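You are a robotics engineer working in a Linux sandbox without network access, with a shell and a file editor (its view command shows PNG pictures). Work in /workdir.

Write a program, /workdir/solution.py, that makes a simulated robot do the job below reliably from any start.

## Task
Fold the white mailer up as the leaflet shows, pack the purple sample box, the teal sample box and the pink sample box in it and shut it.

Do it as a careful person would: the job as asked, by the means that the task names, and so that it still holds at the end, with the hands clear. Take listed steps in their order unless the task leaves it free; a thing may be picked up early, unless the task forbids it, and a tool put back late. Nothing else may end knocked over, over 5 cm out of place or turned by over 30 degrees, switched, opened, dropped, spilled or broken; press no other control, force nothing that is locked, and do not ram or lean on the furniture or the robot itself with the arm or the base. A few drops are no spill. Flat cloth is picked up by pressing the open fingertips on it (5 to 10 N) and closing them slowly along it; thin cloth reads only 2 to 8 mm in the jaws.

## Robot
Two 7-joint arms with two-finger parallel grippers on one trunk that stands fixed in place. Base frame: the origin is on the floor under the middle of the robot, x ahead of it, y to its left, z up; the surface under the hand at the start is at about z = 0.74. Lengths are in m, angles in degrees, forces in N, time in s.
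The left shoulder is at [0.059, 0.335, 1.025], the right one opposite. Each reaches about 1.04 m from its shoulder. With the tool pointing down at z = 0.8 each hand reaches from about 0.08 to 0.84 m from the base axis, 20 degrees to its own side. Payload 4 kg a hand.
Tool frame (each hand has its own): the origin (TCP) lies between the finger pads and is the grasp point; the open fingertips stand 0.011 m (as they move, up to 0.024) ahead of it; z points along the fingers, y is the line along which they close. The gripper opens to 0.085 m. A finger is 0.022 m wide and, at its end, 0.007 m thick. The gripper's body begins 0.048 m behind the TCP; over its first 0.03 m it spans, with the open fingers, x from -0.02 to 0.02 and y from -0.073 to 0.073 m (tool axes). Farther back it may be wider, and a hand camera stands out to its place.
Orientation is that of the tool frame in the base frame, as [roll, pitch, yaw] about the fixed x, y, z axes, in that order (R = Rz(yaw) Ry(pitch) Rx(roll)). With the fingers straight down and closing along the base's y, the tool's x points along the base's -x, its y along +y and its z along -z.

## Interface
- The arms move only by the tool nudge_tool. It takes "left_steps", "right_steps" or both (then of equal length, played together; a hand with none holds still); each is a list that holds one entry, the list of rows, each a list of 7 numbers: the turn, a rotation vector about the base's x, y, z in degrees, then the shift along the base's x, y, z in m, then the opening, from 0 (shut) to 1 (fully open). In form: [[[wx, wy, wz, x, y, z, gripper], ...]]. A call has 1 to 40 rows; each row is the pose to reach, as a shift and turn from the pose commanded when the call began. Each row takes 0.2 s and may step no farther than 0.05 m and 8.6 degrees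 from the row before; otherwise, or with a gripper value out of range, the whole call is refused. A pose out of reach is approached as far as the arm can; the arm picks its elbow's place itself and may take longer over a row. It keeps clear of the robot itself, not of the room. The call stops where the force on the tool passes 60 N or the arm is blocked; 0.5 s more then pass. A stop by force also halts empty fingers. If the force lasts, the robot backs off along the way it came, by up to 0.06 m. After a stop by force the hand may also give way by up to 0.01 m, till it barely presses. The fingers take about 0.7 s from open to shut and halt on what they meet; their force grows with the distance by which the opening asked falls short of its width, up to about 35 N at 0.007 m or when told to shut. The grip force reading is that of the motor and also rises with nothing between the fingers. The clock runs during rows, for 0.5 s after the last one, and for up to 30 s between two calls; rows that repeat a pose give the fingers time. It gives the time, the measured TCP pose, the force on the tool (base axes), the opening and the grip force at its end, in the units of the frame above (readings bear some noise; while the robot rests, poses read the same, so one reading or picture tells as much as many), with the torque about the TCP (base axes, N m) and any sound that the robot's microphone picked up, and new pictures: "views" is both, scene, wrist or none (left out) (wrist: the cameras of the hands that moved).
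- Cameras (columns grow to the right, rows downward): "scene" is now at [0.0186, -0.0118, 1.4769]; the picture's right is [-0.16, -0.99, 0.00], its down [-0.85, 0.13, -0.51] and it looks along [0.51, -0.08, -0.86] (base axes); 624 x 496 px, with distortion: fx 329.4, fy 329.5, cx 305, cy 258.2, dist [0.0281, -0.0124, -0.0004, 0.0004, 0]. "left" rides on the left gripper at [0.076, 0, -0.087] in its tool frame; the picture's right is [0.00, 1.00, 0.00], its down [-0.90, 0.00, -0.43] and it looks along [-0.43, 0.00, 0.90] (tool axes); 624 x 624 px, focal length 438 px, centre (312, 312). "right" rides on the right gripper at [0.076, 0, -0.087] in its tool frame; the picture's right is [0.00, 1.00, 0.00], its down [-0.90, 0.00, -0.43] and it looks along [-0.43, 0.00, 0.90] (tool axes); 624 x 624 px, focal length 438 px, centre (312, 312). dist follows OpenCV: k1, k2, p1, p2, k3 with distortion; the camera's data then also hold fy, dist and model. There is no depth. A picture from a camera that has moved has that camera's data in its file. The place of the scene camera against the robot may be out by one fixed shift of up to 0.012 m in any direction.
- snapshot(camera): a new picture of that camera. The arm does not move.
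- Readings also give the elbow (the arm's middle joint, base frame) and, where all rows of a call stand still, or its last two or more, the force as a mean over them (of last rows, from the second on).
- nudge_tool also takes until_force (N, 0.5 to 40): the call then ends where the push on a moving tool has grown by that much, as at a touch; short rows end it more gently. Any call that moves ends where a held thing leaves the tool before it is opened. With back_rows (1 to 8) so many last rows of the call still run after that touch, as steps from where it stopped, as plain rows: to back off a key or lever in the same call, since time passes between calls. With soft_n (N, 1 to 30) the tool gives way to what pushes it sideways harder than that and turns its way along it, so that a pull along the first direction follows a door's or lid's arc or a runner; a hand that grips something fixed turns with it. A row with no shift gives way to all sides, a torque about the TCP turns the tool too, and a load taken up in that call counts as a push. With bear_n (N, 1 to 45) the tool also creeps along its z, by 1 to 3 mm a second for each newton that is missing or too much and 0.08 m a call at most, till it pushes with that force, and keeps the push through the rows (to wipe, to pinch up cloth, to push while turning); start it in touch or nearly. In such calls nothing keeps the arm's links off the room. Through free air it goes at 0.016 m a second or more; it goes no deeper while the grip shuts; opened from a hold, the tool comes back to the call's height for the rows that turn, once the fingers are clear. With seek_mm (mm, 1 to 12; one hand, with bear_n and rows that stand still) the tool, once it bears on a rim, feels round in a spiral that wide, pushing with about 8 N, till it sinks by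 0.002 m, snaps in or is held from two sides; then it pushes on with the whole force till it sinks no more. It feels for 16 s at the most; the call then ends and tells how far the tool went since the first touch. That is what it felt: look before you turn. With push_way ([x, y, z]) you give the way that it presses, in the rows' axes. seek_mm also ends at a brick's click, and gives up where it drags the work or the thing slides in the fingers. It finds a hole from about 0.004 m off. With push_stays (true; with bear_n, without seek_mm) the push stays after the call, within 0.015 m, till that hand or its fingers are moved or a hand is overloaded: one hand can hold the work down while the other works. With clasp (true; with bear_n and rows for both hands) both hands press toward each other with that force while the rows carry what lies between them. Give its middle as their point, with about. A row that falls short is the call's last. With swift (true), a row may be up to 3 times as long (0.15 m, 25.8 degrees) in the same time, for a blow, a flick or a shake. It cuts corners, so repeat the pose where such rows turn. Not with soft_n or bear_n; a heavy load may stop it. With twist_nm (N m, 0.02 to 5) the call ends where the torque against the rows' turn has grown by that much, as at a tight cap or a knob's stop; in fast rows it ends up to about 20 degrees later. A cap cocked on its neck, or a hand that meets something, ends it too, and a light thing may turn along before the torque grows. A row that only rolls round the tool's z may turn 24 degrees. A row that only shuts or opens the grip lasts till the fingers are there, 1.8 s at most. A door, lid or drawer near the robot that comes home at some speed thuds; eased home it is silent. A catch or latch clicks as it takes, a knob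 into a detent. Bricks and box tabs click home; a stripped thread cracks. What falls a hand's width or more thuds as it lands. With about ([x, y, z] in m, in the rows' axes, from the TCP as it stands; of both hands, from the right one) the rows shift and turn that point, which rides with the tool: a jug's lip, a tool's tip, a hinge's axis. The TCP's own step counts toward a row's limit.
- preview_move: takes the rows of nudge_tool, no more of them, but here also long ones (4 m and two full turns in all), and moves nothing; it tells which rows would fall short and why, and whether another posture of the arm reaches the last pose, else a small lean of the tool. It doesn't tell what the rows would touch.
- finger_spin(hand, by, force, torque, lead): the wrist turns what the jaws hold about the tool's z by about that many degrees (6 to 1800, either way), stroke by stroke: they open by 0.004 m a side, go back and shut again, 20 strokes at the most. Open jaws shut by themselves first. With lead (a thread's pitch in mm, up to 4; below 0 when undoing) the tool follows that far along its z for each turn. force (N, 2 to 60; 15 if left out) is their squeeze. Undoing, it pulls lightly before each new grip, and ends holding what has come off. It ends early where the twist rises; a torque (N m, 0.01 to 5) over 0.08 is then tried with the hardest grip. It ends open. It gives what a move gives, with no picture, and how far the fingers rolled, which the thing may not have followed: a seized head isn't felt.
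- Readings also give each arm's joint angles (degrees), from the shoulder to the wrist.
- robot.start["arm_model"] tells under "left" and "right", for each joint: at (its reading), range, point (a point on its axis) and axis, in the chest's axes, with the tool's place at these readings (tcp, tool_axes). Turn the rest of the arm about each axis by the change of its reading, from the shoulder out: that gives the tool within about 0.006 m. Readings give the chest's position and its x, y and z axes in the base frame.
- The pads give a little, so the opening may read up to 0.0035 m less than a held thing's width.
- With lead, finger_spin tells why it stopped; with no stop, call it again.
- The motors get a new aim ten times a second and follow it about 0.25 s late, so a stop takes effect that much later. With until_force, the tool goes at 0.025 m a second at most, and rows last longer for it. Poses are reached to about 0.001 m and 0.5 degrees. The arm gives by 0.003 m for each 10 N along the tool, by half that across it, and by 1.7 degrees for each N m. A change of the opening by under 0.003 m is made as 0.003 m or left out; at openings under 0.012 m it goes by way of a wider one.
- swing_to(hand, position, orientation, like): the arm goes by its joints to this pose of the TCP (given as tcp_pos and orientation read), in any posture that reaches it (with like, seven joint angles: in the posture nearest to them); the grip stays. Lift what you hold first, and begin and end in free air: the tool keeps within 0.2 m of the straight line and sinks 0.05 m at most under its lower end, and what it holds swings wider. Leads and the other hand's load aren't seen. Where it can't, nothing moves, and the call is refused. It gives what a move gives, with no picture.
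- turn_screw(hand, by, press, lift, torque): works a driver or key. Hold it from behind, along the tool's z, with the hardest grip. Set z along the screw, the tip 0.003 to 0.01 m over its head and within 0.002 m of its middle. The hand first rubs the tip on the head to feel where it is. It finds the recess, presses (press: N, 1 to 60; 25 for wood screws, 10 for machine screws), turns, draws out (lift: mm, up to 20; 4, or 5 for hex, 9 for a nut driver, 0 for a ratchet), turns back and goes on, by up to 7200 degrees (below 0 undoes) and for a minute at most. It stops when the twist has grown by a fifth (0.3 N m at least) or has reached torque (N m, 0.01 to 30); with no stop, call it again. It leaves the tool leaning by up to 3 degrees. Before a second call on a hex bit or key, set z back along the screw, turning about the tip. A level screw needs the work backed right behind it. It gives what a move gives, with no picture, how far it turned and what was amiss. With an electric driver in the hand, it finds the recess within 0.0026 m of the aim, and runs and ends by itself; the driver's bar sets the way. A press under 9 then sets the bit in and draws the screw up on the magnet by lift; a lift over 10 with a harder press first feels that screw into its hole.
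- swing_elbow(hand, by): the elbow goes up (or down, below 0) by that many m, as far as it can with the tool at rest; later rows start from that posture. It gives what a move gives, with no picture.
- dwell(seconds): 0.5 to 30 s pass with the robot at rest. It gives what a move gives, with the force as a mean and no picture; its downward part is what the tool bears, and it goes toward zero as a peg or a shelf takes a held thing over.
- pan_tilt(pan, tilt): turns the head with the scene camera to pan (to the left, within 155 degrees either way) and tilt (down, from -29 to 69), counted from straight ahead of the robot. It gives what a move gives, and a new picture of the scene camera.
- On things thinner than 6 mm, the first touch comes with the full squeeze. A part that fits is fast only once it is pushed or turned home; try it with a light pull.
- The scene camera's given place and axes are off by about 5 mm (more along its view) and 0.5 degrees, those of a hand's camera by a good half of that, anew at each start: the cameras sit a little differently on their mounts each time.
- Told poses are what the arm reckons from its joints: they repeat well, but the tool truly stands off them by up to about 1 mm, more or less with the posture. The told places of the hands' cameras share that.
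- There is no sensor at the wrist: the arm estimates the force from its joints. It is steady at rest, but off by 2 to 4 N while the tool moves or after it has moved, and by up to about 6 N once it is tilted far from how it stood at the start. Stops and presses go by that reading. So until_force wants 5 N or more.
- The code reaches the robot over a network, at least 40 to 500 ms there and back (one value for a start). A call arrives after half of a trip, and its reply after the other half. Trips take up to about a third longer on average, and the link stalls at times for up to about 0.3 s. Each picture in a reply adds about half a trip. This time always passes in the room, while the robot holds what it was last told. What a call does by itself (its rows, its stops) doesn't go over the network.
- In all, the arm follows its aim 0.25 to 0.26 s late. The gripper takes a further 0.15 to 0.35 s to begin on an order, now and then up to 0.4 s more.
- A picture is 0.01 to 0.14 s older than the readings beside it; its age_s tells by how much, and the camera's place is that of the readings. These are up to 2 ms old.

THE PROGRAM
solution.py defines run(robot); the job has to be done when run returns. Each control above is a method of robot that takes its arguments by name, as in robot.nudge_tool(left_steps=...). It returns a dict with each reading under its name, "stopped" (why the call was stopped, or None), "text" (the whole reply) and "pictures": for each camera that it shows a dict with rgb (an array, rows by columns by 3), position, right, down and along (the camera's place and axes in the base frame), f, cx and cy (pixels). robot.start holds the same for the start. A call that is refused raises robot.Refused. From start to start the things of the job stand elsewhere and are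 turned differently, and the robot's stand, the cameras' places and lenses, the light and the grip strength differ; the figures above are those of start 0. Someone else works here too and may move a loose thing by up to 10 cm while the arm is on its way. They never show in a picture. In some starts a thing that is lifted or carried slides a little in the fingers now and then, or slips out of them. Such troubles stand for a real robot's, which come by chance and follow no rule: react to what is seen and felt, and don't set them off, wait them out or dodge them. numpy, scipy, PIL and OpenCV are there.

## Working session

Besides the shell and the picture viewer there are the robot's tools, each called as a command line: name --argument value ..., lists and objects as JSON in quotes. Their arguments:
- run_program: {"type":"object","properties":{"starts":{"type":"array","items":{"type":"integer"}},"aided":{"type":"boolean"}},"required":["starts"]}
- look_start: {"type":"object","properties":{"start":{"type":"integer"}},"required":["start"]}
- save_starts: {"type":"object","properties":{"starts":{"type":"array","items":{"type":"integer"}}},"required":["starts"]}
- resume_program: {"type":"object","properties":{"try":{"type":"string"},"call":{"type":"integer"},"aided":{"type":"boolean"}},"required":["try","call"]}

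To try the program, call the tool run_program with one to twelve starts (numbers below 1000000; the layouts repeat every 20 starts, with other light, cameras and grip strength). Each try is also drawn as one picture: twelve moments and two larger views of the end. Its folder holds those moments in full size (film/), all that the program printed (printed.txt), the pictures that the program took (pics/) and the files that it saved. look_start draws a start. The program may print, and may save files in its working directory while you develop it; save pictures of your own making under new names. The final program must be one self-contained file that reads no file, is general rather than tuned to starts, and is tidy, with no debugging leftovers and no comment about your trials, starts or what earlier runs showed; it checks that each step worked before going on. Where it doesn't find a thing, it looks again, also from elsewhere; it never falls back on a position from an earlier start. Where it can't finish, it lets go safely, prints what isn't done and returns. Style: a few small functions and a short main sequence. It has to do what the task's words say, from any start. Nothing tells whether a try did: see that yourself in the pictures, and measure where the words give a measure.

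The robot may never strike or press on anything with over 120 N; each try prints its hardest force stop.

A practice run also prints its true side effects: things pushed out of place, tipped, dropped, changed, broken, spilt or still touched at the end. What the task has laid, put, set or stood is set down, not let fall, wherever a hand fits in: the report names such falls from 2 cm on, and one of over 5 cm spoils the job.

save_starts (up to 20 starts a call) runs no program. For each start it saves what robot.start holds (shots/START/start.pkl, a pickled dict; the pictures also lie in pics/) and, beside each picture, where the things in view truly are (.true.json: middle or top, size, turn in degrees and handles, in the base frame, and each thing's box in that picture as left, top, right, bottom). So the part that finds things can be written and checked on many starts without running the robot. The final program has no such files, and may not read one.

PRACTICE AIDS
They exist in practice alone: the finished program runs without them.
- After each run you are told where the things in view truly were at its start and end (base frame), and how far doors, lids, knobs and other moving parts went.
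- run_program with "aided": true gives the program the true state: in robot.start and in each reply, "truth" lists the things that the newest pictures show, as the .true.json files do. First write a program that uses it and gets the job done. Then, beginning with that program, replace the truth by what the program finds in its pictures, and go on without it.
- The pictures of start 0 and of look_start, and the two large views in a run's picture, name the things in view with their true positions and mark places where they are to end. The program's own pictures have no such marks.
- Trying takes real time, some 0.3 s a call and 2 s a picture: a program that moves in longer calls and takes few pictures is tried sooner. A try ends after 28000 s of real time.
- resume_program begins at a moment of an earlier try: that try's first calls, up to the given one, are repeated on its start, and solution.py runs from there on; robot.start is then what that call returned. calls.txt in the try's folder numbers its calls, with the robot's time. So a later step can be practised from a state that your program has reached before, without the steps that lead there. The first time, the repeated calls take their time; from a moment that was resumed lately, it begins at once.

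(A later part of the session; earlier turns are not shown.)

View /tmp/m421.png

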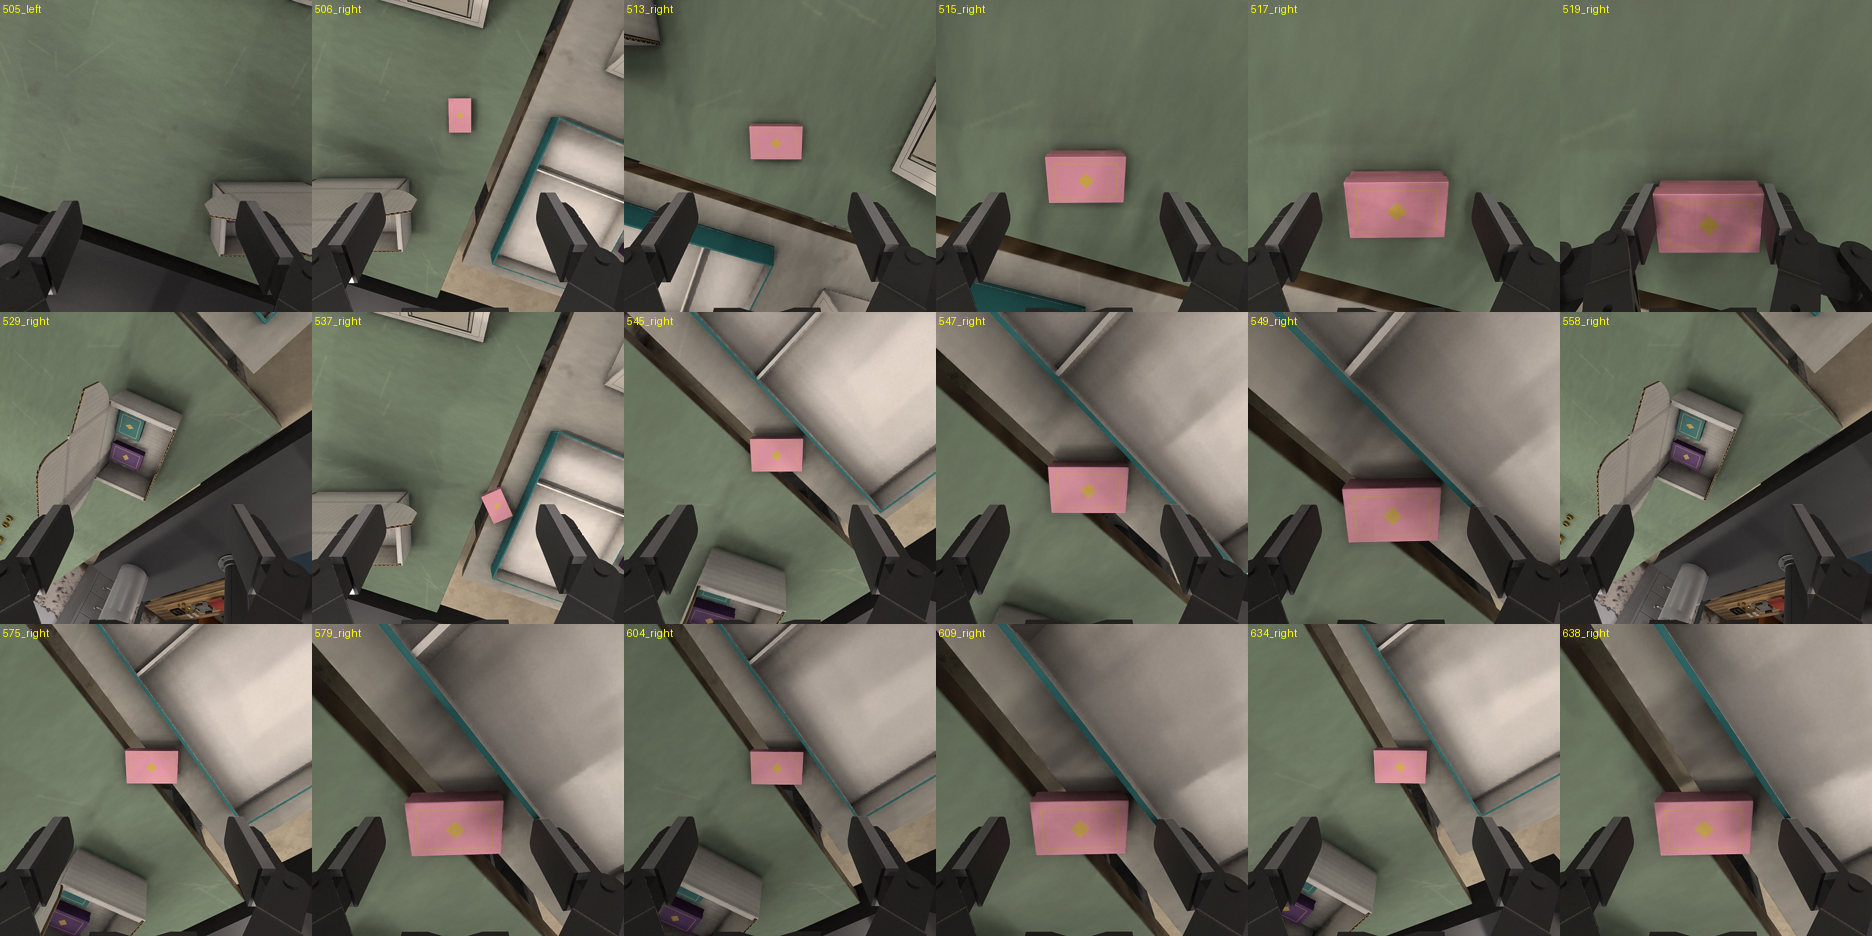

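```bash
cd /workdir && cat dev/d_close.py
```

```text
# ---------------------------------------------------------------- packing

GRIP = 5    # height of the fingertips over a sample's bottom
LANE = 250  # x from which on a hand can swing past the open lid


def on_table(g, pictures, sample):
    """Where a sample lies outside the tray, or None. The green table round it tells it from the things next door."""
    turn, origin = g.frame()
    for place, yaw in sightings(pictures, sample, turn, origin):
        ring = (place + 55 * np.c_[COMPASS.T, 0 * COMPASS[0]]) @ turn.T + origin
        if any(np.mean(picture.read(ring, picture.green)[0] > 0.1) > 0.2 for picture in pictures):
            return place, yaw


def seek(g, sample):
    """Look for a sample behind and before the tray, and turn to the side that it lies on."""
    for x, y in ((200, 130), (200, -90), (320, 20), (150, 200)):
        pictures = both_views(g, x, y, tool(90, 15, 270))
        seen = on_table(g, pictures, sample)
        if seen:
            g.side *= 1 if seen[0][0] > 0 else -1
            return on_table(g, pictures, sample)
    raise Failed('it is not in sight')


def grips(sample, middle, yaw):
    """The ways to take a sample: the fingertips' place and the hand's turn."""
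    for turn in range(0, 360, 90 if sample.size[0] == sample.size[1] else 180):
        hand = tool(yaw + turn + 270)
        yield middle + GRIP * Z + sample.ahead * hand[:, 0], rot(-hand[:, 1], sample.lean) @ hand


def awkwardness(g, tip, hand):
    """A grip is better if it is within reach, leaves the wrist unwound and keeps off the lid and the leaflet."""
    place, eased = g.to_base(WORK, tip, hand, 0)
    tilt = np.linalg.norm(rotvec(g.from_base(place, eased, 0)[1] @ hand.T))
    wound = abs(g.arms[g.name(WORK)].inverse(place, eased)[6])
    body = tip + [(100, 0, -113), (100, 0, -150), (-57, 0, -113), (0, 73, -70), (0, -73, -70), (80, 0, -190)] @ hand.T
    clear = np.linalg.norm(np.maximum(abs(body) - (135, 62, 235), 0), axis=1).min()
    return tilt + max(0, wound - 150) + max(0, 45 - clear) + 4 * eased[0, 0]


def take(g, sample):
    """Come down on a sample, aiming anew at each height, and grip it."""
    tip, hand = min(grips(sample, *seek(g, sample)), key=lambda grip: awkwardness(g, *grip))
    ready(g)
    g.swing(WORK, [max(tip[0], LANE), tip[1], 180], hand)
    for height in (150, 60, 20):
        g.go(WORK, [(tip + height * Z, hand, 85)])
        seen = on_table(g, [g.picture(g.name(WORK))], sample)
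        if not seen or np.linalg.norm(seen[0] - tip) > sample.ahead + 20:
            raise Failed('it has moved')
        tip, hand = max(grips(sample, *seen), key=lambda grip: grip[1][:, 0] @ hand[:, 0])
    g.go(WORK, [(tip + 17 * Z, hand, sample.size[0] + 16), tip, (tip, hand, sample.size[0] - 10)], step=8)


def check_hold(g, sample):
    if abs(g.opening(WORK) - sample.size[0]) > 5:
        raise Failed('it is not between the fingers')


def in_hand(g, sample):
    """How far a held sample sits off its planned place, in its own axes, or None if its print does not show."""
    check_hold(g, sample)
    name = g.name(WORK)
    place, hand = g.reading(name)
    turn = hand @ tool(270, sample.lean, 270).T
    origin = place + hand[:, 2] * tip_ahead(g.gap[name]) + turn @ (0, sample.ahead, -GRIP)
    return next((place * (0, 1, 1) for place, _ in sightings([g.picture(name)], sample, turn, origin, held=True)), None)


def let_down(g, lowest):
    """Lower what the working hand holds till it rests on something, and let go of it."""
    free, (x, y, top) = g.force(WORK)[2], g.at(WORK)[0]
    for z in np.linspace(top, lowest, int(abs(top - lowest) / 4.1) + 2)[1:]:
        if g.force(WORK)[2] - free < 7:
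            g.go(WORK, [[x, y, z]])
    tip, hand, _ = g.at(WORK)
    g.go(WORK, [(tip + np.sign(tip[0]) * X, hand, g.opening(WORK) + 7)])
    g.go(WORK, [tip - 20 * hand[:, 2]], step=5)
    g.go(WORK, [tip - 80 * hand[:, 2]])


def carry(g, sample, seat):
    """Bring a held sample to just over its place, allowing for a slide in the fingers; gives the height to land at."""
    outward = np.sign(sample.target[0] * g.side)
    tilt, half = rot(Y, -outward * sample.inward), outward * sample.size[0] / 2
    edge = vec(sample.target[0] * g.side - half, sample.target[1], CARD + 1.5)
    tip, hand = edge + tilt @ vec(half, -sample.ahead, GRIP), tool(270, sample.lean, 270)
    x, y, _ = g.at(WORK)[0]
    g.go(WORK, [[x, y, 35], [x, y, 150], [max(x, LANE), y, 150]])
    check_hold(g, sample)
    g.swing(WORK, [LANE, -40, 150], tool(210))
    check_hold(g, sample)
    g.go(WORK, [([tip[0], -40, 125], tilt @ hand)])
    now = in_hand(g, sample)
    if now is not None and seat is not None and np.linalg.norm(now - seat) > 4:
        tip -= tilt @ np.clip(now - seat, -10, 10)
    g.go(WORK, [tip + vec(-6 * outward, -8, 85), tip + vec(0, -2, 35), tip + 20 * Z])
    check_hold(g, sample)
    return tip[2]


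def pack(g, name):
    sample = SAMPLES[name]
    take(g, sample)
    seat = in_hand(g, sample)
    if seat is not None and np.linalg.norm(seat) > 9:
        raise Failed('it sits badly between the fingers')
    try:
        let_down(g, carry(g, sample, seat))
    except Failed:
        if g.opening(WORK) > g.at(WORK)[2] + 5:
            let_down(g, GRIP)
        raise
    g.go(WORK, [[0, -30, 150], ([100, -30, 200], tool(235))])


# ---------------------------------------------------------------- shutting

def steady(g, hand):
    """Keep the tray from sliding: the holding hand bears on the far ridge, clear of the lid's way."""
    holder = tool(180, 25, 180)
    ready(g, hand, holder)
    g.go(HOLD, [([-110, -20, 110], holder, 40), [-93, -20, 72]])
    g.go(HOLD, [[-93, -20, 47]], step=6)


def behind_wing(bend):
    hand = blend(bend, [(0, 0, 18, 0), (60, 0, 20, -3), (110, 10, 14, -14), (160, 20, 5, -30)])
    bends = {'back': 89, 'lid': 10 * np.cos(np.radians(bend)), 'right wing': bend}
    return against('right wing', bends, (121, 172), hand), hand


def fold_wing(g):
    tip, hand = behind_wing(-25)
    steady(g, hand)
    g.go(WORK, [(tip + vec(70, 0, 50), hand), tip + 35 * X, tip] + [behind_wing(bend) for bend in range(-15, 166, 9)])
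    g.wait(4)
    g.go(WORK, [behind_wing(bend) for bend in range(160, 109, -10)] + [behind_wing(110)[0] - 25 * Y, [110, -50, 150]])


def on_flap(lid, tuck, spot):
    """The fingertips bear on the tuck flap: on its edge while it points up, else with a corner on its face."""
    bends = {'back': 90, 'lid': lid, 'tuck': tuck}
    if lid + tuck < 90:
        return spot_on('tuck', bends, 0, 288) + 3 * Y
    return spot_on('tuck', bends, 0, spot) - 11 * Y


def crease_flap(g):
    """Bow the upright lid forward by the flap's edge, and press along the lid till the flap buckles over."""
    steady(g, tool(90))
    top = on_flap(g.bend('back') + g.bend('lid') - 90, g.bend('tuck'), 274)
    g.go(WORK, [[200, 40, 270], top + 35 * Z, top + 6 * Z])
    g.go(WORK, [top - 4 * Z], step=3)
    path = [(4, 2, 4), (8, 5, 4), (9, 15, 4), (10, 25, 4), (11, 40, 2), (12, 60, 2), (12, 76, 2), (12, 88, 2), (10, 106, 2)]
    g.go(WORK, [on_flap(lid, tuck, 274) - depth * Z for lid, tuck, depth in path if tuck > g.bend('tuck')], step=4)
    g.wait(4)
    g.go(WORK, [on_flap(10, tuck, 274) for tuck in (95, 80)] + [[0, -20, 245]], step=10)


def on_lid(lid):
    return against('lid', {'back': 90, 'lid': lid}, (0, np.interp(lid, [20, 80], [212, 208])), tool(90))


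def crease_lid(g):
    steady(g, tool(90))
    arc = [on_lid(lid) for lid in np.linspace(g.bend('lid') - 12, 86, 20)]
    g.go(WORK, [[200, 40, 250], [*arc[0][:2], 245]] + arc)
    g.wait(4)
    g.go(WORK, [on_lid(lid) for lid in range(80, 44, -5)] + [on_lid(45) + 35 * Z])


def tuck_in(g):
    """Push the flap back under the lid till its edge is past the front wall, and draw it down behind that."""
    steady(g, tool(90))
    first = on_flap(g.bend('lid'), g.bend('tuck'), 268)
    path = [(60, 72), (60, 85), (58, 98), (55, 106), (54, 114), (59, 114), (65, 113), (70, 108)]
    g.go(WORK, [first + vec(120, 0, 65), first + 45 * Z, first + 5 * Z])
    g.go(WORK, [first] + [on_flap(*bends, 268) for bends in path], step=5)
    g.go(WORK, [g.at(WORK)[0] + vec(0, -15, 3), [0, -80, 160]], step=10)


def press_lid(g):
    ready(g)
    g.go(WORK, [[0, -20, 170], on_lid(60) + 10 * Z])
    g.go(WORK, [on_lid(lid) for lid in range(60, 91, 5)] + [on_lid(90) - 4 * Z], step=5)
    g.wait(4)
    g.go(WORK, [on_lid(90) + 60 * Z])


def shut(g):
    for g.side in (-1, 1):
        until(g, lambda: g.bend('right wing') > 89, fold_wing, right_wing=97)
    g.side = nearer_side(g, 0, 0)
    until(g, lambda: g.bend('tuck') > 50, crease_flap, tuck=61, lid=4)
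    until(g, lambda: g.bend('lid') > 42, crease_lid, lid=50)
    until(g, lambda: g.bend('tuck') > 85, tuck_in, lid=72, tuck=101)
    until(g, lambda: g.shut, press_lid, lid=91, tuck=89)


# ---------------------------------------------------------------- the job

def run(robot):
    g = Rig(robot)
    try:
        survey(g)
        fold_tray(g)
        for name in SAMPLES:
            until(g, lambda: name in g.packed, pack, name)
        shut(g)
        print('The mailer is folded, packed and shut.')
    except Failed as why:
        print(f'Not done, the mailer is not shut (packed: {", ".join(g.packed) or "nothing"}): {why}')
        with suppress(Failed):
            ready(g)
```

```bash
cd /workdir && sed -n 1,128p dev/c_steps.py; grep -l "between the fingers\|slid\|slip" runs/*/printed.txt
```

```text
# ---------------------------------------------------------------- moves that the steps share

def park(g, role, hand=tool(90)):
    """Take a hand up and out to its side, and give the arm a fresh posture for its next step."""
    if g.opening(role) > g.at(role)[2] + 1.5 and g.at(role)[2] < 60:
        g.go(role, [(*g.at(role)[:2], min(85, g.opening(role) + 20))])
    tip, turn, _ = g.at(role)
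    home, wound = vec(role * 240, -10, 230), g.reply[g.name(role) + '_joint angles'][6]
    unwound = tool(np.degrees(np.arctan2(turn[1, 0], turn[0, 0])) - role * (wound - np.clip(wound, -110, 110)))
    rise = [[*tip[:2], max(tip[2] + 20, 100)]] if tip[2] < 150 else []
    g.go(role, rise + [(home, unwound, 0)])
    g.swing(role, home, hand)


def ready(g, hand=tool(90), holder=tool(90)):
    for role in sorted((WORK, HOLD), key=lambda role: -g.at(role)[0][2]):
        park(g, role, hand if role == WORK else holder)


def bear(g, role, force):
    """Lean on the card till the hand feels about this force (NaN: any along that axis)."""
    for _ in range(5):
        missing = np.nan_to_num(force - g.force(role))
        if abs(missing).max() > 3:
            g.go(role, [g.at(role)[0] - np.clip(missing / (2, 2, 2.2), -8, 8)], step=5)


def pin(g, x, y, hand, gap, force):
    """Press the card down on the table with the holding hand, braced against the push that is to come."""
    down = vec(x, y, CARD + resting(hand, gap))
    g.go(HOLD, [(down + 110 * Z, hand, gap), down + 7 * Z])
    g.go(HOLD, [down - force[2] / 3 * Z], step=6)
    bear(g, HOLD, force)


def raise_hands(g):
    for role in (WORK, HOLD):
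        tip = g.at(role)[0]
        g.go(role, [[*tip[:2], max(tip[2], 290)]])
    for role in (WORK, HOLD):
        g.swing(role, [role * 300, -10, 300], tool(90))


def both_views(g, x, y, hand):
    """Pictures of both hands' cameras from high up: the right hand is posed as given, the left as its mirror image."""
    hands = {WORK: hand, HOLD: hand * [[-1], [1], [1]] * [1, -1, 1]}
    ready(g, hands[WORK], hands[HOLD])
    for role in hands:
        g.go(role, [([role * 240, -10, 300], hands[role], 85), [role * x, y, 300]])
    return [g.picture(g.name(role)) for role in hands]


def side_views(g, y=-70):
    return both_views(g, 150, y, leaning(20, 14, -12))


# ---------------------------------------------------------------- looking

def sight_blank(g):
    """Roughly where the flat blank lies, by the camera on the head."""
    raise_hands(g)
    for turn in (None, (0, 60), (30, 55), (-30, 55)):
        if turn:
            g.call('pan_tilt', pan=turn[0], tilt=turn[1])
        with suppress(Failed):
            pictures = [g.picture('scene')]
            pose = search_pose(pictures, AHEAD, g.bends, 322, 56, 14)
            pose = search_pose(pictures, pose, g.bends, 16, 6, 4)
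            if clarity(pictures, pose, g.bends) > 0.4:
                return pose
    raise Failed('the flat mailer is not in sight')


def survey(g):
    """Find the blank, and learn from views of it from opposite sides how the hands' cameras sit."""
    for _ in range(3):
        g.pose, pictures = sight_blank(g), []
        for role in (WORK, HOLD):
            for camera in (90 - 60 * role, 90 + 120 * role):
                g.swing(role, [role * 240, -10, 300], tool(camera))
                g.go(role, [(vec(0, 40, 190) + 20 * tool(camera)[:, 0], tool(camera), 85)])
                pictures.append(g.picture(g.name(role)))
                g.go(role, [[role * 240, -10, 300]])
            park(g, role)
        pictures += side_views(g)
        g.pose, _ = refine(pictures, search_pose(pictures, g.pose, g.bends, 36, 7.2, 6), g.bends,
                           [g.mounts[name] for name in HANDS.values()], (10, 8, 6, 4, 3, 2, 2))
        if min(clarity([picture], g.pose, g.bends) for picture in pictures) > 0.65:
            return
    raise Failed('the hand cameras do not show the flat mailer clearly')


def look(g, expected):
    """See where the mailer is, how its creases are bent and which samples it holds."""
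    for y, reach in ((-70, 28), (-70, 120), (-110, 120), (-20, 200)):
        with suppress(Failed):
            pictures = side_views(g, y)
            pose, bends = track(pictures, g.pose, g.bends, expected, reach)
            if clarity(pictures, pose, bends) > 0.5:
                break
        expected = {**{panel: g.bends[panel] for panel in list(PANELS)[1:]}, **expected}
    else:
        raise Failed('the mailer is not in sight')
    g.pose, g.bends = pose, bends
    g.shut = bends['lid'] > 78 and flush(pictures, pose)
    turn, origin = g.frame()
    g.packed = {name for name, sample in SAMPLES.items() for place, _ in sightings(pictures, sample, turn, origin + CARD * Z)
                if abs(place[0]) < 75 and abs(place[1]) < 50}


def until(g, done, step, *details, **expected):
    """Repeat a step till a look at the mailer shows that it has worked; expected are the bends that it should leave."""
    what = ' '.join((step.__name__.replace('_', ' '), *details))
    for _ in range(5):
        if done():
            return
        try:
            step(g, *details)
        except Failed as why:
            print(f'{what} was cut short: {why}')
        look(g, {g.real(panel.replace('_', ' ')): bend for panel, bend in expected.items()})
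    if not done():
        raise Failed(f'{what} did not work')


# ---------------------------------------------------------------- folding
runs/027_start19/printed.txt
runs/037_start19/printed.txt
runs/038_start19/printed.txt
runs/039_start19/printed.txt
runs/041_start19/printed.txt
runs/042_start19/printed.txt
runs/075_start32/printed.txt
runs/078_start48/printed.txt
runs/086_start421/printed.txt
```

```bash
cd /workdir && cat dev/b_rig.py; sed -n 1,140p dev/a_model.py
```

```text
# ---------------------------------------------------------------- the arms

WORK, HOLD = 1, -1
AHEAD = vec(450, 0, -90)  # x, y and yaw of a frame in the middle of the table before the robot
WRIST, WRIST_SPAN = 333, (256, 722)


class Arm:
    """Kinematics of one arm, from the model that the robot gives."""

    def __init__(self, model, chest):
        self.zero = np.array(model['at'])
        self.limits = np.array(model['range'])
        self.points = (np.array(model['point']) + chest) * 1000
        self.axes = np.array(model['axis'])
        self.tcp = (np.array(model['tcp']) + chest) * 1000
        self.hand = np.array(model['tool_axes']).T

    def forward(self, joints):
        turn, shift, points, axes = np.eye(3), np.zeros(3), [], []
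        for point, axis, own in zip(self.points, self.axes, rot(self.axes, (joints - self.zero)[:, None])):
            points.append(turn @ point + shift)
            axes.append(turn @ axis)
            turn, shift = turn @ own, shift + turn @ (point - own @ point)
        return turn @ self.tcp + shift, turn @ self.hand, np.array(points), np.array(axes)

    def eased(self, tip, hand):
        """The hand, tilted about its fingertips no more than it takes to bring the wrist within reach."""
        for _ in range(40):
            out = tip - WRIST * hand[:, 2] - self.points[1]
            span = np.linalg.norm(out)
            excess = span - np.clip(span, *WRIST_SPAN)
            if abs(excess) < 0.5:
                break
            hand = rot(np.cross(hand[:, 2], out / span), np.clip(np.degrees(excess / WRIST), -2, 2)) @ hand
        return hand

    def inverse(self, place, hand):
        """Joint angles with the elbow up and a little outward."""
        joints, free = vec(0, 30, -25, 85, 15, 70, 0), [0, 1, 3, 4, 5, 6]
        for _ in range(60):
            tcp, turn, points, axes = self.forward(joints)
            error = np.r_[(place - tcp) / 300, np.radians(rotvec(hand @ turn.T))]
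            slope = np.vstack([np.cross(axes, tcp - points).T / 300, axes.T])[:, free]
            step = np.degrees(np.linalg.solve(slope.T @ slope + 1e-3 * np.eye(6), slope.T @ error))
            joints[free] += step / max(1, abs(step).max() / 15)
            if abs(step).max() < 0.05:
                break
        return (joints + 180) % 360 - 180


class Rig:
    """Moves the fingertips in the mailer's frame.

    With side = -1 that frame is mirrored and the hands swap, so that each step is written for the right side
    alone: the hand on that side is WORK and the other one is HOLD.
    """

    def __init__(self, robot):
        self.robot, self.reply, self.side = robot, robot.start, 1
        self.pose, self.bends, self.packed = AHEAD, dict.fromkeys(PANELS, 0), set()
        self.clicks, self.seated, self.shut = 0, False, False
        self.mounts = {camera: np.zeros(8) for camera in ('scene', *HANDS.values())}
        self.arms = {name: Arm(robot.start['arm_model'][name], robot.start['chest position']) for name in HANDS.values()}
        self.aim = {name: self.reading(name) for name in HANDS.values()}
        self.gap = {name: min(85, self.reply[name + '_finger_gap'] * 1000) for name in HANDS.values()}

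    def name(self, role):
        return HANDS[role * self.side]

    def real(self, panel):
        """The true name of a panel of the mirrored mailer."""
        first, _, rest = panel.partition(' ')
        return f'{self.name(WORK if first == "right" else HOLD)} {rest}' if rest else panel

    def bend(self, panel):
        return self.bends[self.real(panel)]

    def opening(self, role):
        return self.reply[self.name(role) + '_finger_gap'] * 1000

    def reading(self, name):
        return (np.array(self.reply[name + '_tcp_pos']) * 1000,
                Rotation.from_euler('xyz', self.reply[name + '_orientation'], degrees=True).as_matrix())

    def frame(self):
        return rot(Z, self.pose[2]) * [self.side, 1, 1], vec(*self.pose[:2], TABLE)

    def to_base(self, role, tip, hand, gap):
        turn, origin = self.frame()
        tip = origin + turn @ tip
        hand = self.arms[self.name(role)].eased(tip, turn @ hand * [1, self.side, 1])
        return tip - hand[:, 2] * tip_ahead(gap), hand

    def from_base(self, place, hand, gap):
        turn, origin = self.frame()
        return turn.T @ (place + hand[:, 2] * tip_ahead(gap) - origin), turn.T @ hand * [1, self.side, 1]

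    def at(self, role):
        """The fingertips' place, the hand's turn and the opening that were last asked for."""
        name = self.name(role)
        return (*self.from_base(*self.aim[name], self.gap[name]), self.gap[name])

    def tip(self, role):
        name = self.name(role)
        return self.from_base(*self.reading(name), self.gap[name])[0]

    def force(self, role):
        return self.frame()[0].T @ self.reply[self.name(role) + '_wrist_force']

    def rows(self, role, points, step):
        """Cut a path into rows. A point is a place, or a tuple of place, hand turn and perhaps opening."""
        rows, last = [self.aim[self.name(role)]], self.at(role)
        for point in points:
            point = point if isinstance(point, tuple) else (point,)
            point = (np.array(point[0], float), *point[1:], *last[len(point):])
            shift, turn, opening = point[0] - last[0], rotvec(point[1] @ last[1].T), point[2] - last[2]
            count = int(max(np.linalg.norm(shift) / step, np.linalg.norm(turn) / 8, abs(opening) / 25) * 0.999) + 1
            for share in np.arange(1, count + 1) / count:
                gap = last[2] + share * opening
                place, hand = self.to_base(role, last[0] + share * shift, rot(turn, share) @ last[1], gap)
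                back, unturn = rows[-1][0] - place, rotvec(rows[-1][1] @ hand.T)
                parts = int(max(np.linalg.norm(back) / 49, np.linalg.norm(unturn) / 8.4)) + 1
                rows += [(place + back * left, rot(unturn, left) @ hand, gap) for left in np.arange(parts)[::-1] / parts]
            last = point
        return rows[1:]

    def play(self, role, rows):
        """Send as many of these rows as one call takes; gives how many of them are dealt with."""
        name, other = self.name(role), self.at(-role)
        place, hand = self.aim[name]
        rows = list(takewhile(lambda row: np.linalg.norm(rotvec(row[1] @ hand.T)) < 165, rows[:40]))
        steps = [np.r_[rotvec(row[1] @ hand.T), (row[0] - place) / 1000, row[2] / 85].tolist() for row in rows]
        *self.aim[name], self.gap[name] = rows[-1]
        self.call('nudge_tool', **{name + '_steps': [steps]})
        why, short = self.reply['stopped'], re.search(r'as far as the arm can: row (\d+)', self.reply['text'])
        if short:
            self.aim[name], self.gap[name] = self.reading(name), rows[int(short[1]) - 1][2]
        if not why:
            return int(short[1]) if short else len(rows)
        if 'left the tool' not in why:
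            raise Failed(why)
        if np.linalg.norm(other[0] - self.at(-role)[0]) > 1:
            self.go(-role, [other])
        return np.argmin([np.linalg.norm(row[0] - self.aim[name][0]) for row in rows])

    def go(self, role, points, step=40):
        """Move a hand along a path, by at most step a row, and carry on where a call ends early."""
        rows = self.rows(role, points, step)
        for _ in range(10):
            done = self.play(role, rows)
            rows = self.rows(role, [(*self.from_base(*row), row[2]) for row in rows[done:]], 49)
            if not rows:
                return
        raise Failed('the arm cannot get there')

    def swing(self, role, tip, hand):
        """Take a hand to a pose in free air by its joints, rolled a little if the last of them would be at its end."""
        name = self.name(role)
        place, hand = self.to_base(role, vec(*tip), hand, self.gap[name])
        joints = self.arms[name].inverse(place, hand)
        if abs(joints[6]) > 168:
            joints[6] = np.clip(joints[6], -168, 168)
            hand = self.arms[name].forward(joints)[1]
        self.call('swing_to', hand=name, position=(place / 1000).tolist(), like=joints.tolist(),
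                  orientation=Rotation.from_matrix(hand).as_euler('xyz', degrees=True).tolist())
        self.aim[name] = self.reading(name)

    def wait(self, seconds):
        self.call('dwell', seconds=seconds)

    def picture(self, camera):
        data = self.robot.snapshot(camera=camera)['pictures'][camera]
        return Picture(data, self.mounts[camera], self.gap.get(camera, 0) > 80)

    def call(self, control, **arguments):
        """Use a control of the robot, and take note of what it reports."""
        try:
            self.reply = getattr(self.robot, control)(**arguments)
        except self.robot.Refused as why:
            raise Failed(why) from why
        if 'now the measured one' in self.reply['text']:
            self.aim = {name: self.reading(name) for name in self.aim}
        self.clicks += self.reply['text'].count('click')
"""Fold a roll-end mailer, pack three sample boxes in it and shut it.

Lengths are in mm and angles in degrees. Moves are planned in the mailer's frame: the origin lies on the
table under the middle of its floor, x points to the right, y to the lid and z up.
"""
import re
from contextlib import suppress
from itertools import takewhile
from typing import NamedTuple

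import cv2
import numpy as np
from scipy.ndimage import gaussian_filter1d, map_coordinates
from scipy.optimize import least_squares
from scipy.spatial.distance import cdist
from scipy.spatial.transform import Rotation

X, Y, Z = np.eye(3)
TABLE = 740.0
CARD = 3.0
HANDS = {1: 'right', -1: 'left'}


class Failed(Exception):
    """A step could not be done."""


def vec(*values):
    return np.array(values, float)


def rot(axis, degrees):
    return Rotation.from_rotvec(np.asarray(axis, float) * degrees, degrees=True).as_matrix()


def rotvec(matrix):
    return Rotation.from_matrix(matrix).as_rotvec(degrees=True)


def rect(x0, x1, y0, y1):
    return [(x0, y0), (x1, y0), (x1, y1), (x0, y1)]


# ---------------------------------------------------------------- the card

def cut_panels():
    """Each panel of the blank: its parent, a point of its crease, the way it extends and its outline."""
    ear = [(85, 59), (133, 59), (137.7, 63), (137.7, 102.2), (112, 116.2), (85, 118.2)]
    wing = [(77, 122.3), (90, 124.8), (102, 132), (118, 148.6), (131.3, 169.3), (131.3, 204.3), (77, 223.8)]
    flap = [(72.8, 229.2), (72.8, 267), (69.3, 277.5), (62.5, 284), (52, 286.9)]
    panels = {
        'floor': (None, None, None, rect(-88.2, 88.2, -56.5, 56.5)),
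        'front': ('floor', (0, -56.5), (0, -1), rect(-85, 85, -119.7, -56.5)),
        'back': ('floor', (0, 56.5), (0, 1), rect(-85, 85, 56.5, 119.6)),
        'lid': ('back', (0, 119.6), (0, 1), rect(-77, 77, 119.6, 229.2)),
        'tuck': ('lid', (0, 229.2), (0, 1), flap + [(-x, y) for x, y in flap[::-1]]),
    }
    for sign, side in HANDS.items():
        for name, parent, crease, outline in (
                ('front ear', 'front', 85, [(x, -y) for x, y in ear]),
                ('back ear', 'back', 85, ear),
                ('outer', 'floor', 88.2, rect(88.2, 151.3, -58.2, 58.2)),
                ('top', side + ' outer', 151.3, rect(151.3, 158.2, -54, 54)),
                ('inner', side + ' top', 158.2, [(158.2, -54), (219.8, -51), (219.8, 51), (158.2, 54)]),
                ('wing', 'lid', 77, wing)):
            panels[f'{side} {name}'] = (parent, (sign * crease, 0), (sign, 0), [(sign * x, y) for x, y in outline])
    return panels


PANELS = cut_panels()


def placed(panel, bends):
    """Turn and shift that take a panel from the flat blank to its place with the creases at these bends."""
    parent, crease, way, _ = PANELS[panel]
    if parent is None:
        return np.eye(3), np.zeros(3)
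    turn, shift = placed(parent, bends)
    own = rot(np.cross([*way, 0], Z), bends.get(panel, 0))
    pivot = vec(*crease, CARD / 2)
    return turn @ own, shift + turn @ (pivot - own @ pivot)


def spot_on(panel, bends, x, y, z=0):
    turn, shift = placed(panel, bends)
    return turn @ vec(x, y, z) + shift


def within(outline, points):
    """How far points lie inside a convex outline (below 0: outside)."""
    corners = np.array(outline, float)
    normals = (np.roll(corners, -1, 0) - corners) @ [[0, 1], [-1, 0]]
    normals /= np.linalg.norm(normals, axis=1)[:, None]
    normals *= np.sign(np.sum((corners.mean(0) - corners) * normals, 1))[:, None]
    return (points[..., :2] @ normals.T - np.sum(corners * normals, 1)).min(-1)


# ---------------------------------------------------------------- the hand

def tool(camera, lean=0, toward=0):
    """Fingers down, with the hand's camera at one azimuth and its body leaning toward another."""
    return rot(rot(Z, toward) @ Y, lean) @ rot(Z, camera) @ rot(X, 180)


def leaning(camera, x, y):
    return tool(camera, np.hypot(x, y), np.degrees(np.arctan2(y, x)))


def blend(at, keys):
    """A hand turn between keys of (value, camera azimuth, lean along x, lean along y)."""
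    values, *columns = np.array(keys, float).T
    return leaning(*(np.interp(at, values, column) for column in columns))


def tip_ahead(gap):
    """How far the fingertips stand ahead of the TCP at this opening."""
    return np.sqrt(57.1 ** 2 - (gap / 2 - 4.9) ** 2) - 32.6


def finger_points(gap=0):
    """Points on the fingers, in tool axes from the middle between the fingertips."""
    return np.array([(x, side * y, -up) for up in range(0, 48, 2) for x in (-11, 0, 11) for side in (1, -1)
                     for y in (gap / 2, gap / 2 + (7 if up < 7 else 8.7 + 0.475 * up))])


def against(panel, bends, spot, hand, gap=0):
    """Where the fingertips are when they touch the outside of a panel, over a spot of the flat blank."""
    turn, shift = placed(panel, bends)
    points = finger_points(gap) @ hand.T @ turn + [*spot, 0]
    return turn @ vec(*spot, -points[within(PANELS[panel][3], points) > 0, 2].max()) + shift


def resting(hand, gap=0):
    """Height of the middle between the fingertips when their lowest corner is at height 0."""
    return -(finger_points(gap) @ hand.T)[:, 2].min()
```

```bash
cd /workdir && for d in 075_start32 078_start48; do echo == $d; grep -n -B6 -A8 "between the fingers" runs/$d/printed.txt | cut -c1-220; done; grep -h "left the tool" -r runs/07*/printed.txt runs/08*/printed.txt | cut -c1-160 | sort | uniq -c | sort -rn | head; cat dev/py; cat dev/x_dev.py; cat dev/res; cat dev/mk; ls shots | tr '\n' ' '
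```

```text
== 075_start32
1:pack purple was cut short: it is not between the fingers
2-The mailer is folded, packed and shut.
== 078_start48
1:pack teal was cut short: it is not between the fingers
2-pack teal was cut short: it has moved
3-The mailer is folded, packed and shut.
#!/bin/sh
cd /workdir; (echo "import sys; sys.path.insert(0,'/workdir/dev')"; cat) > /tmp/_c.py; python3 /tmp/_c.py

# ---- development aids
import pickle,base64,builtins
def print(*a):
    with open('log.txt','a') as f: builtins.print(*a,file=f)
    if not str(a[0]).startswith((' ','#')) or ECHO: builtins.print(*a)
ECHO=False
np.set_printoptions(precision=1,suppress=True,linewidth=200)
TN={'front wall':'front','back wall':'back','tuck flap':'tuck'}
def tname(n):
    n=n[13:]; return TN.get(n,n.replace(' wall top',' top').replace(' wall','').replace('lid wing','wing'))
def abbr(n): return ''.join(w[0] for w in n.split()).upper() if ' ' in n else n
THINGS={}; VERBOSE=False
def parse(T):
    B={tname(n):t['now'] for n,t in T.items() if n.startswith('white mailer ') and 'now' in t}
    m=T.get('white mailer'); new=None
    if m:
        for n,t in T.items():
            if n.endswith(' ear') and n.split()[-2] not in B:
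                a=np.array(t['axis']); a=a*np.sign(a[2]) if abs(a[2])>.3 else None
                if a is not None: B[n.split()[-2]]=np.degrees(np.arctan2(a[2],a@rot(Z,m['yaw'])[:,1]*(1 if 'back' in n else -1)))
        new=vec(m['centre'][0]*1000,m['centre'][1]*1000,m['yaw'])
    for side in HANDS.values():
        t=T.get(f'white mailer {side} wall top'); u=T.get(f'white mailer {side} inner wall')
        if side+' outer' not in B and m and (t or u):
            q=rot(Z,-m['yaw'])@(np.array((t or u)['pivot'])-m['centre'])*1000
            if not t: q-=7*vec(np.sign(q[0])*np.cos(np.radians(50+B.get(side+' top',40))),0,np.sin(np.radians(50+B.get(side+' top',40))))*(q[2]<58)+vec(-6.9*np.sign(q[0]),0,0)*(q[2]>=58)
            B[side+' outer']=np.degrees(np.arctan2(q[2],abs(q[0])-88.2))
    P=[(np.array(T['white mailer '+n]['pivot'][:2])*1000,q) for n,q in (('left outer wall',(-88.3,0)),('right outer wall',(88.3,0)),('front wall',(0,-56.5)),('back wall',(0,56.4))) if 'white mailer '+n in T]
    ax=[np.degrees(np.arctan2(*(np.array(T['white mailer '+n]['axis'][:2])[::-1])))+d for n,d in (('left outer wall',-90),('right outer wall',90),('front wall',180),('back wall',0)) if 'white mailer '+n in T]
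    if m:
        P+=[(new[:2].copy(),(0,0))]
        if ax: new[2]+=np.clip(np.mean([(a-new[2]+180)%360-180 for a in ax]),-.5,.5)*0.6
    elif ax: new=vec(0,0,np.mean([(a+270)%360-360+90 for a in ax])-0)
    if new is not None: new[:2]=np.mean([p-rot(Z,new[2])[:2,:2]@q for p,q in P],0)
    return new,B
class Loud:
    def __init__(s,r): s.r=r; s.start=r.start; s.Refused=r.Refused; s.n=0
    def __getattr__(s,k):
        def f(**a):
            r=getattr(s.r,k)(**a); s.n+=1; s.last=r
            extra=[l for l in r['text'].split('\n') if l.strip() and not l.startswith(('clock','left_','right_','chest','head','left joints','right joints','left joint','right joint')) and 'swing' not in l[:12]]
            extra=[l for l in extra if not l.startswith('stops so far')]
            if extra and k not in('snapshot','preview_move'): print(f'   ! {s.n} {k}',' | '.join(extra).replace('the commanded pose is now the measured one','RESET').replace('the held thing left the tool','LEFT').replace('approached as far as the arm can','')[:200])
            return r
        return f
def mark(g,tag):
    d={k:v for k,v in g.__dict__.items() if k not in('robot','reply','arms')}; d['n']=g.robot.n
    open('states.txt','a').write(f"{tag} {g.robot.n} {base64.b64encode(pickle.dumps(d)).decode()}\n")
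import sys,time
_picture,_go,_look,_survey,_init,_on_table,_in_hand,_clarity=Rig.picture,Rig.go,look,survey,Rig.__init__,on_table,in_hand,clarity
RECENT=[]; QS=[]
def picture(g,camera):
    who=sys._getframe(1).f_code.co_name
    p=_picture(g,camera); T={t['name']:t for t in g.robot.last.get('truth') or []}; THINGS.update(T); RECENT.append(T)
    P=dict(p.data); P['rgb']=cv2.imencode('.png',np.ascontiguousarray(P['rgb']))[1]
    pickle.dump(dict(tag=who,pictures={camera:P},truth=T,pose=g.pose,bends=dict(g.bends),side=g.side,mounts=g.mounts,extra=EXPECT[0],hands={h:g.reading(h) for h in HANDS.values()}),open(f'rec_{g.robot.n:04d}.pkl','wb'))
    return p
EXPECT=[None]
def go(g,role,points,step=40):
    f=sys._getframe(1); who=f.f_code.co_name
    try: _go(g,role,points,step)
    finally:
        if who not in('park','both_views','survey','raise_hands','go'):
            open('moves.txt','a').write(f"{g.robot.n} [{g.reply['clock']:.0f}] {who}:{f.f_lineno-f.f_code.co_firstlineno} {g.name(role)[0].upper()} p{g.tip(role)} e{g.tip(role)-g.at(role)[0]} F{g.force(role)} g{g.opening(role):.0f} j3 {g.reply[g.name(role)+'_joint angles'][2]:.0f} j7 {g.reply[g.name(role)+'_joint angles'][6]:.0f}\n")
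def clarity(*a):
    QS.append(_clarity(*a)); return QS[-1]
def report(g,tag,before,t0):
    T={}
    for t in RECENT[-2:]: T.update(t)
    o=''
    if T:
        new,B=parse(T); o=f" | err {g.pose-new if new is not None else ''} "+' '.join(f"{abbr(n)}{g.bends[n]-v:+.0f}" for n,v in B.items() if abs(g.bends[n]-v)>3.5)
        for n in g.packed:
            t=T.get(n+' sample box')
            if t and tag.startswith('pack'): o+=f" {n[:2]}{rot(Z,-g.pose[2])@(np.array(t['centre'])*1000-vec(*g.pose[:2],740))}t{t['tilt']}"
    print(f"## {tag} {g.robot.n} {g.reply['clock']:.0f}s cpu{time.process_time()-t0:.0f} q{'/'.join(f'{q:.2f}' for q in QS)} {g.pose}",' '.join(f"{abbr(n)}={v:.0f}" for n,v in g.bends.items() if abs(v-before[n])>2.5),''.join(n[:2] for n in sorted(g.packed)),'SHUT' if g.shut else '',o)
    QS.clear(); mark(g,tag)
def look(g,expected):
    f=sys._getframe(1); before=dict(g.bends); t0=time.process_time(); EXPECT[0]=expected
    try: _look(g,expected)
    finally: report(g,f.f_locals.get('what','look').replace(' ','_')+str(g.side),before,t0)
def survey(g):
    if g.robot.n: return
    t0=time.process_time(); _survey(g); report(g,'survey',g.bends,t0)
def on_table(g,pictures,sample):
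    r=_on_table(g,pictures,sample); print('    seen',g.robot.n,r and (r[0],round(r[1]))); return r
def in_hand(g,sample):
    r=_in_hand(g,sample); print('    in hand',g.robot.n,r); return r
def init(g,robot):
    resumed='arm_model' not in robot.start or robot.start['clock']>0
    if 'arm_model' not in robot.start: robot.start['arm_model']=ARM_MODEL
    _init(g,Loud(robot))
    if resumed and STATE:
        d=pickle.loads(base64.b64decode(STATE)); g.robot.n=d.pop('n'); g.__dict__.update(d)
Rig.picture,Rig.go,Rig.__init__=picture,go,init
ARM_MODEL={'left': {'at': [-6.16, 29.62, -39.26, 81.16, 18.81, 75.91, 145.96], 'range': [[-175.0, 175.0], [-126.0, 126.0], [-175.0, 175.0], [2.0, 145.0], [-175.0, 175.0], [-117.0, 117.0], [-175.0, 175.0]], 'point': [[0.06, 0.33, -0.1284], [0.0594, 0.3353, 0.0], [0.1621, 0.3528, 0.1829], [0.2625, 0.3587, 0.3678], [0.4271, 0.2404, 0.3188], [0.5122, 0.1828, 0.2929], [0.5119, 0.1828, 0.1255]], 'axis': [[0.0, 0.0, -1.0], [-0.1073, 0.9942, 0.0], [0.4914, 0.053, 0.8693], [0.464, 0.8288, -0.3128], [0.8038, -0.5423, -0.2445], [0.5593, 0.829, -0.0001], [-0.001, 0.0006, -1.0]], 'slides': [False, False, False, False, False, False, False], 'tcp': [0.5118, 0.1828, -0.0166], 'tool_axes': [[-1.0, -0.0006, 0.001], [-0.0006, 1.0, 0.0006], [-0.001, 0.0006, -1.0]]}, 'right': {'at': [-14.08, 31.9, -50.1, 84.35, 24.77, 75.3, 141.96], 'range': [[-175.0, 175.0], [-126.0, 126.0], [-175.0, 175.0], [2.0, 145.0], [-175.0, 175.0], [-117.0, 117.0], [-175.0, 175.0]], 'point': [[0.06, -0.33, -0.1284], [0.0587, -0.3352, 0.0], [0.165, -0.3684, 0.1786], [0.2698, -0.3905, 0.3598], [0.4256, -0.2613, 0.3095], [0.5061, -0.198, 0.2826], [0.506, -0.1978, 0.1151]], 'axis': [[0.0, 0.0, 1.0], [0.2432, 0.97, 0.0], [-0.5126, 0.1285, -0.8489], [-0.4757, 0.7806, 0.4054], [-0.7618, -0.596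, 0.2538], [-0.6162, 0.7876, 0.0003], [0.0001, -0.0002, 1.0]], 'slides': [False, False, False, False, False, False, False], 'tcp': [0.506, -0.1978, -0.0269], 'tool_axes': [[-1.0, 0.0, 0.0001], [0.0, 1.0, 0.0002], [-0.0001, 0.0002, -1.0]]}}
#!/bin/sh
# dev/res RUNDIR TAG [N]: embed the state saved at that mark
cd /workdir; grep "^$2 $3" runs/$1/states.txt | tail -1 | awk '{print "STATE=\"" $3 "\""}' > dev/state.py; grep "^$2 $3" runs/$1/states.txt | tail -1 | cut -d' ' -f1,2
#!/bin/sh
cd /workdir; cat dev/a_model.py dev/b_rig.py dev/v_sight.py dev/w_samples.py dev/c_steps.py dev/d_close.py > dev/final.py
if [ "$1" = final ]; then cp dev/final.py solution.py; else cat dev/final.py dev/x_dev.py dev/state.py "$@" > solution.py; fi; python3 -c "import solution"
0 1 10 11 12 13 14 15 16 17 18 19 2 3 4 5 6 7 8 9 
```

```bash
cd /workdir && sed -n 1,75p dev/v_sight.py; cat runs/086_start421/pics/519_right.json | head -40; ls runs/086_start421/pics | grep -v png | head -3
```

```text
# ---------------------------------------------------------------- seeing the mailer

TABLE_TINT = (0.145, -0.01)  # how much greener and browner than white card the table is
WORTH = (-0.4, 1)  # what a line costs that should be seen, and what it earns if it is


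class Picture:
    """A camera's picture as maps of what each pixel looks like, NaN where the fingers hide the view."""

    def __init__(self, data, mount, open_fingers=False):
        self.data, self.mount = data, mount
        self.eye = np.array(data['position']) * 1000
        self.axes = np.array([data['right'], data['down'], data['along']])
        rgb = cv2.GaussianBlur(np.float32(data['rgb']), (0, 0), 0.8) + 4
        tint = np.log(rgb) @ np.float32([[-0.5, 1], [1, 0], [-0.5, -1]])
        table = (tint[..., 0] > 0.1) & (abs(tint[..., 1]) < 0.3) & (rgb[..., 1] > 40)
        if not table.any():
            raise Failed('the table is not in view')
        green, brown = np.median(tint[table], 0) - TABLE_TINT
        rgb = rgb * np.exp([-brown / 2, -green, brown / 2]) / np.median(rgb[table][:, 1])
        if open_fingers:
            rows, columns = np.indices(table.shape)
            rgb[(rows > 370) & (abs(columns - data['cx']) > np.interp(rows, [440, 560], [130, 190])) | (rows > 590)] = np.nan
        self.light = rgb[..., 1]
        self.green, self.brown = tint[..., 0] - green + 0 * self.light, tint[..., 1] - brown + 0 * self.light
        self.white = rgb.min(2) - 2 * np.ptp(rgb, axis=2)

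    def local(self, points):
        """Points of the base frame in the camera's axes, corrected for how it sits on its mount and its arm stands."""
        return ((points - self.eye - (*self.mount[6:], 0)) @ self.axes.T - self.mount[:3]) @ rot(self.mount[3:6], 1)

    def pixels(self, points):
        points, lens = self.local(points), self.data
        flat = points[..., :2] / np.maximum(points[..., 2:], 1)
        square = np.minimum(np.sum(flat ** 2, -1, keepdims=True), 2)
        k1, k2 = lens.get('dist', (0, 0))[:2]
        focus, middle = (lens['f'], lens.get('fy', lens['f'])), (lens['cx'] - 0.5, lens['cy'] - 0.5)
        return flat * (1 + square * (k1 + k2 * square)) * focus + middle

    def read(self, points, *layers):
        where = np.moveaxis(self.pixels(points), -1, 0)[::-1]
        return [map_coordinates(layer, where, order=1, cval=np.nan) for layer in layers]


def edge_points():
    """Points along the panels' outlines: panel number, place, outward way and whether the card is cut there."""
    points = []
    for number, (*_, outline) in enumerate(PANELS.values()):
        corners = np.array(outline, float)
        for start, way in zip(corners, np.roll(corners, -1, 0) - corners):
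            count = max(1, int(np.linalg.norm(way) / 6))
            out = vec(way[1], -way[0]) / np.linalg.norm(way)
            out *= np.sign(out @ (start - corners.mean(0)))
            for spot in start + way * (np.arange(count)[:, None] + 0.5) / count:
                notch, tab = np.hypot(*(spot - (0, -119))) < 13, abs(spot[0]) > 219 and 17 < abs(spot[1]) < 43
                if not notch and not tab:
                    cut = all(within(other[3], spot + 0.3 * out) < 0 for other in PANELS.values())
                    points.append((number, (*spot, CARD / 2), (*out, 0), cut))
    return [np.array(column) for column in zip(*points)]


EDGE_PANEL, EDGE_SPOT, EDGE_OUT, EDGE_CUT = edge_points()


def frames(pose, bends):
    """Turns and shifts that take each panel from the flat blank into the base frame."""
    turn = rot(Z, pose[2])
    turns, shifts = zip(*(placed(panel, bends) for panel in PANELS))
    return turn @ np.array(turns), np.array(shifts) @ turn.T + vec(*pose[:2], TABLE)


def carried(turns, panels, vectors):
    return np.einsum('nij,nj->ni', turns[panels], vectors)
{"position": [0.5555, -0.1357, 0.8561], "right": [0.9344, 0.3562, 0.0036], "down": [0.3297, -0.8689, 0.3691], "along": [0.1346, -0.3438, -0.9294], "f": 438.4, "cx": 312.0, "cy": 312.0, "age_s": 0.045}000_left.json
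000_right.json
000_scene.json
```

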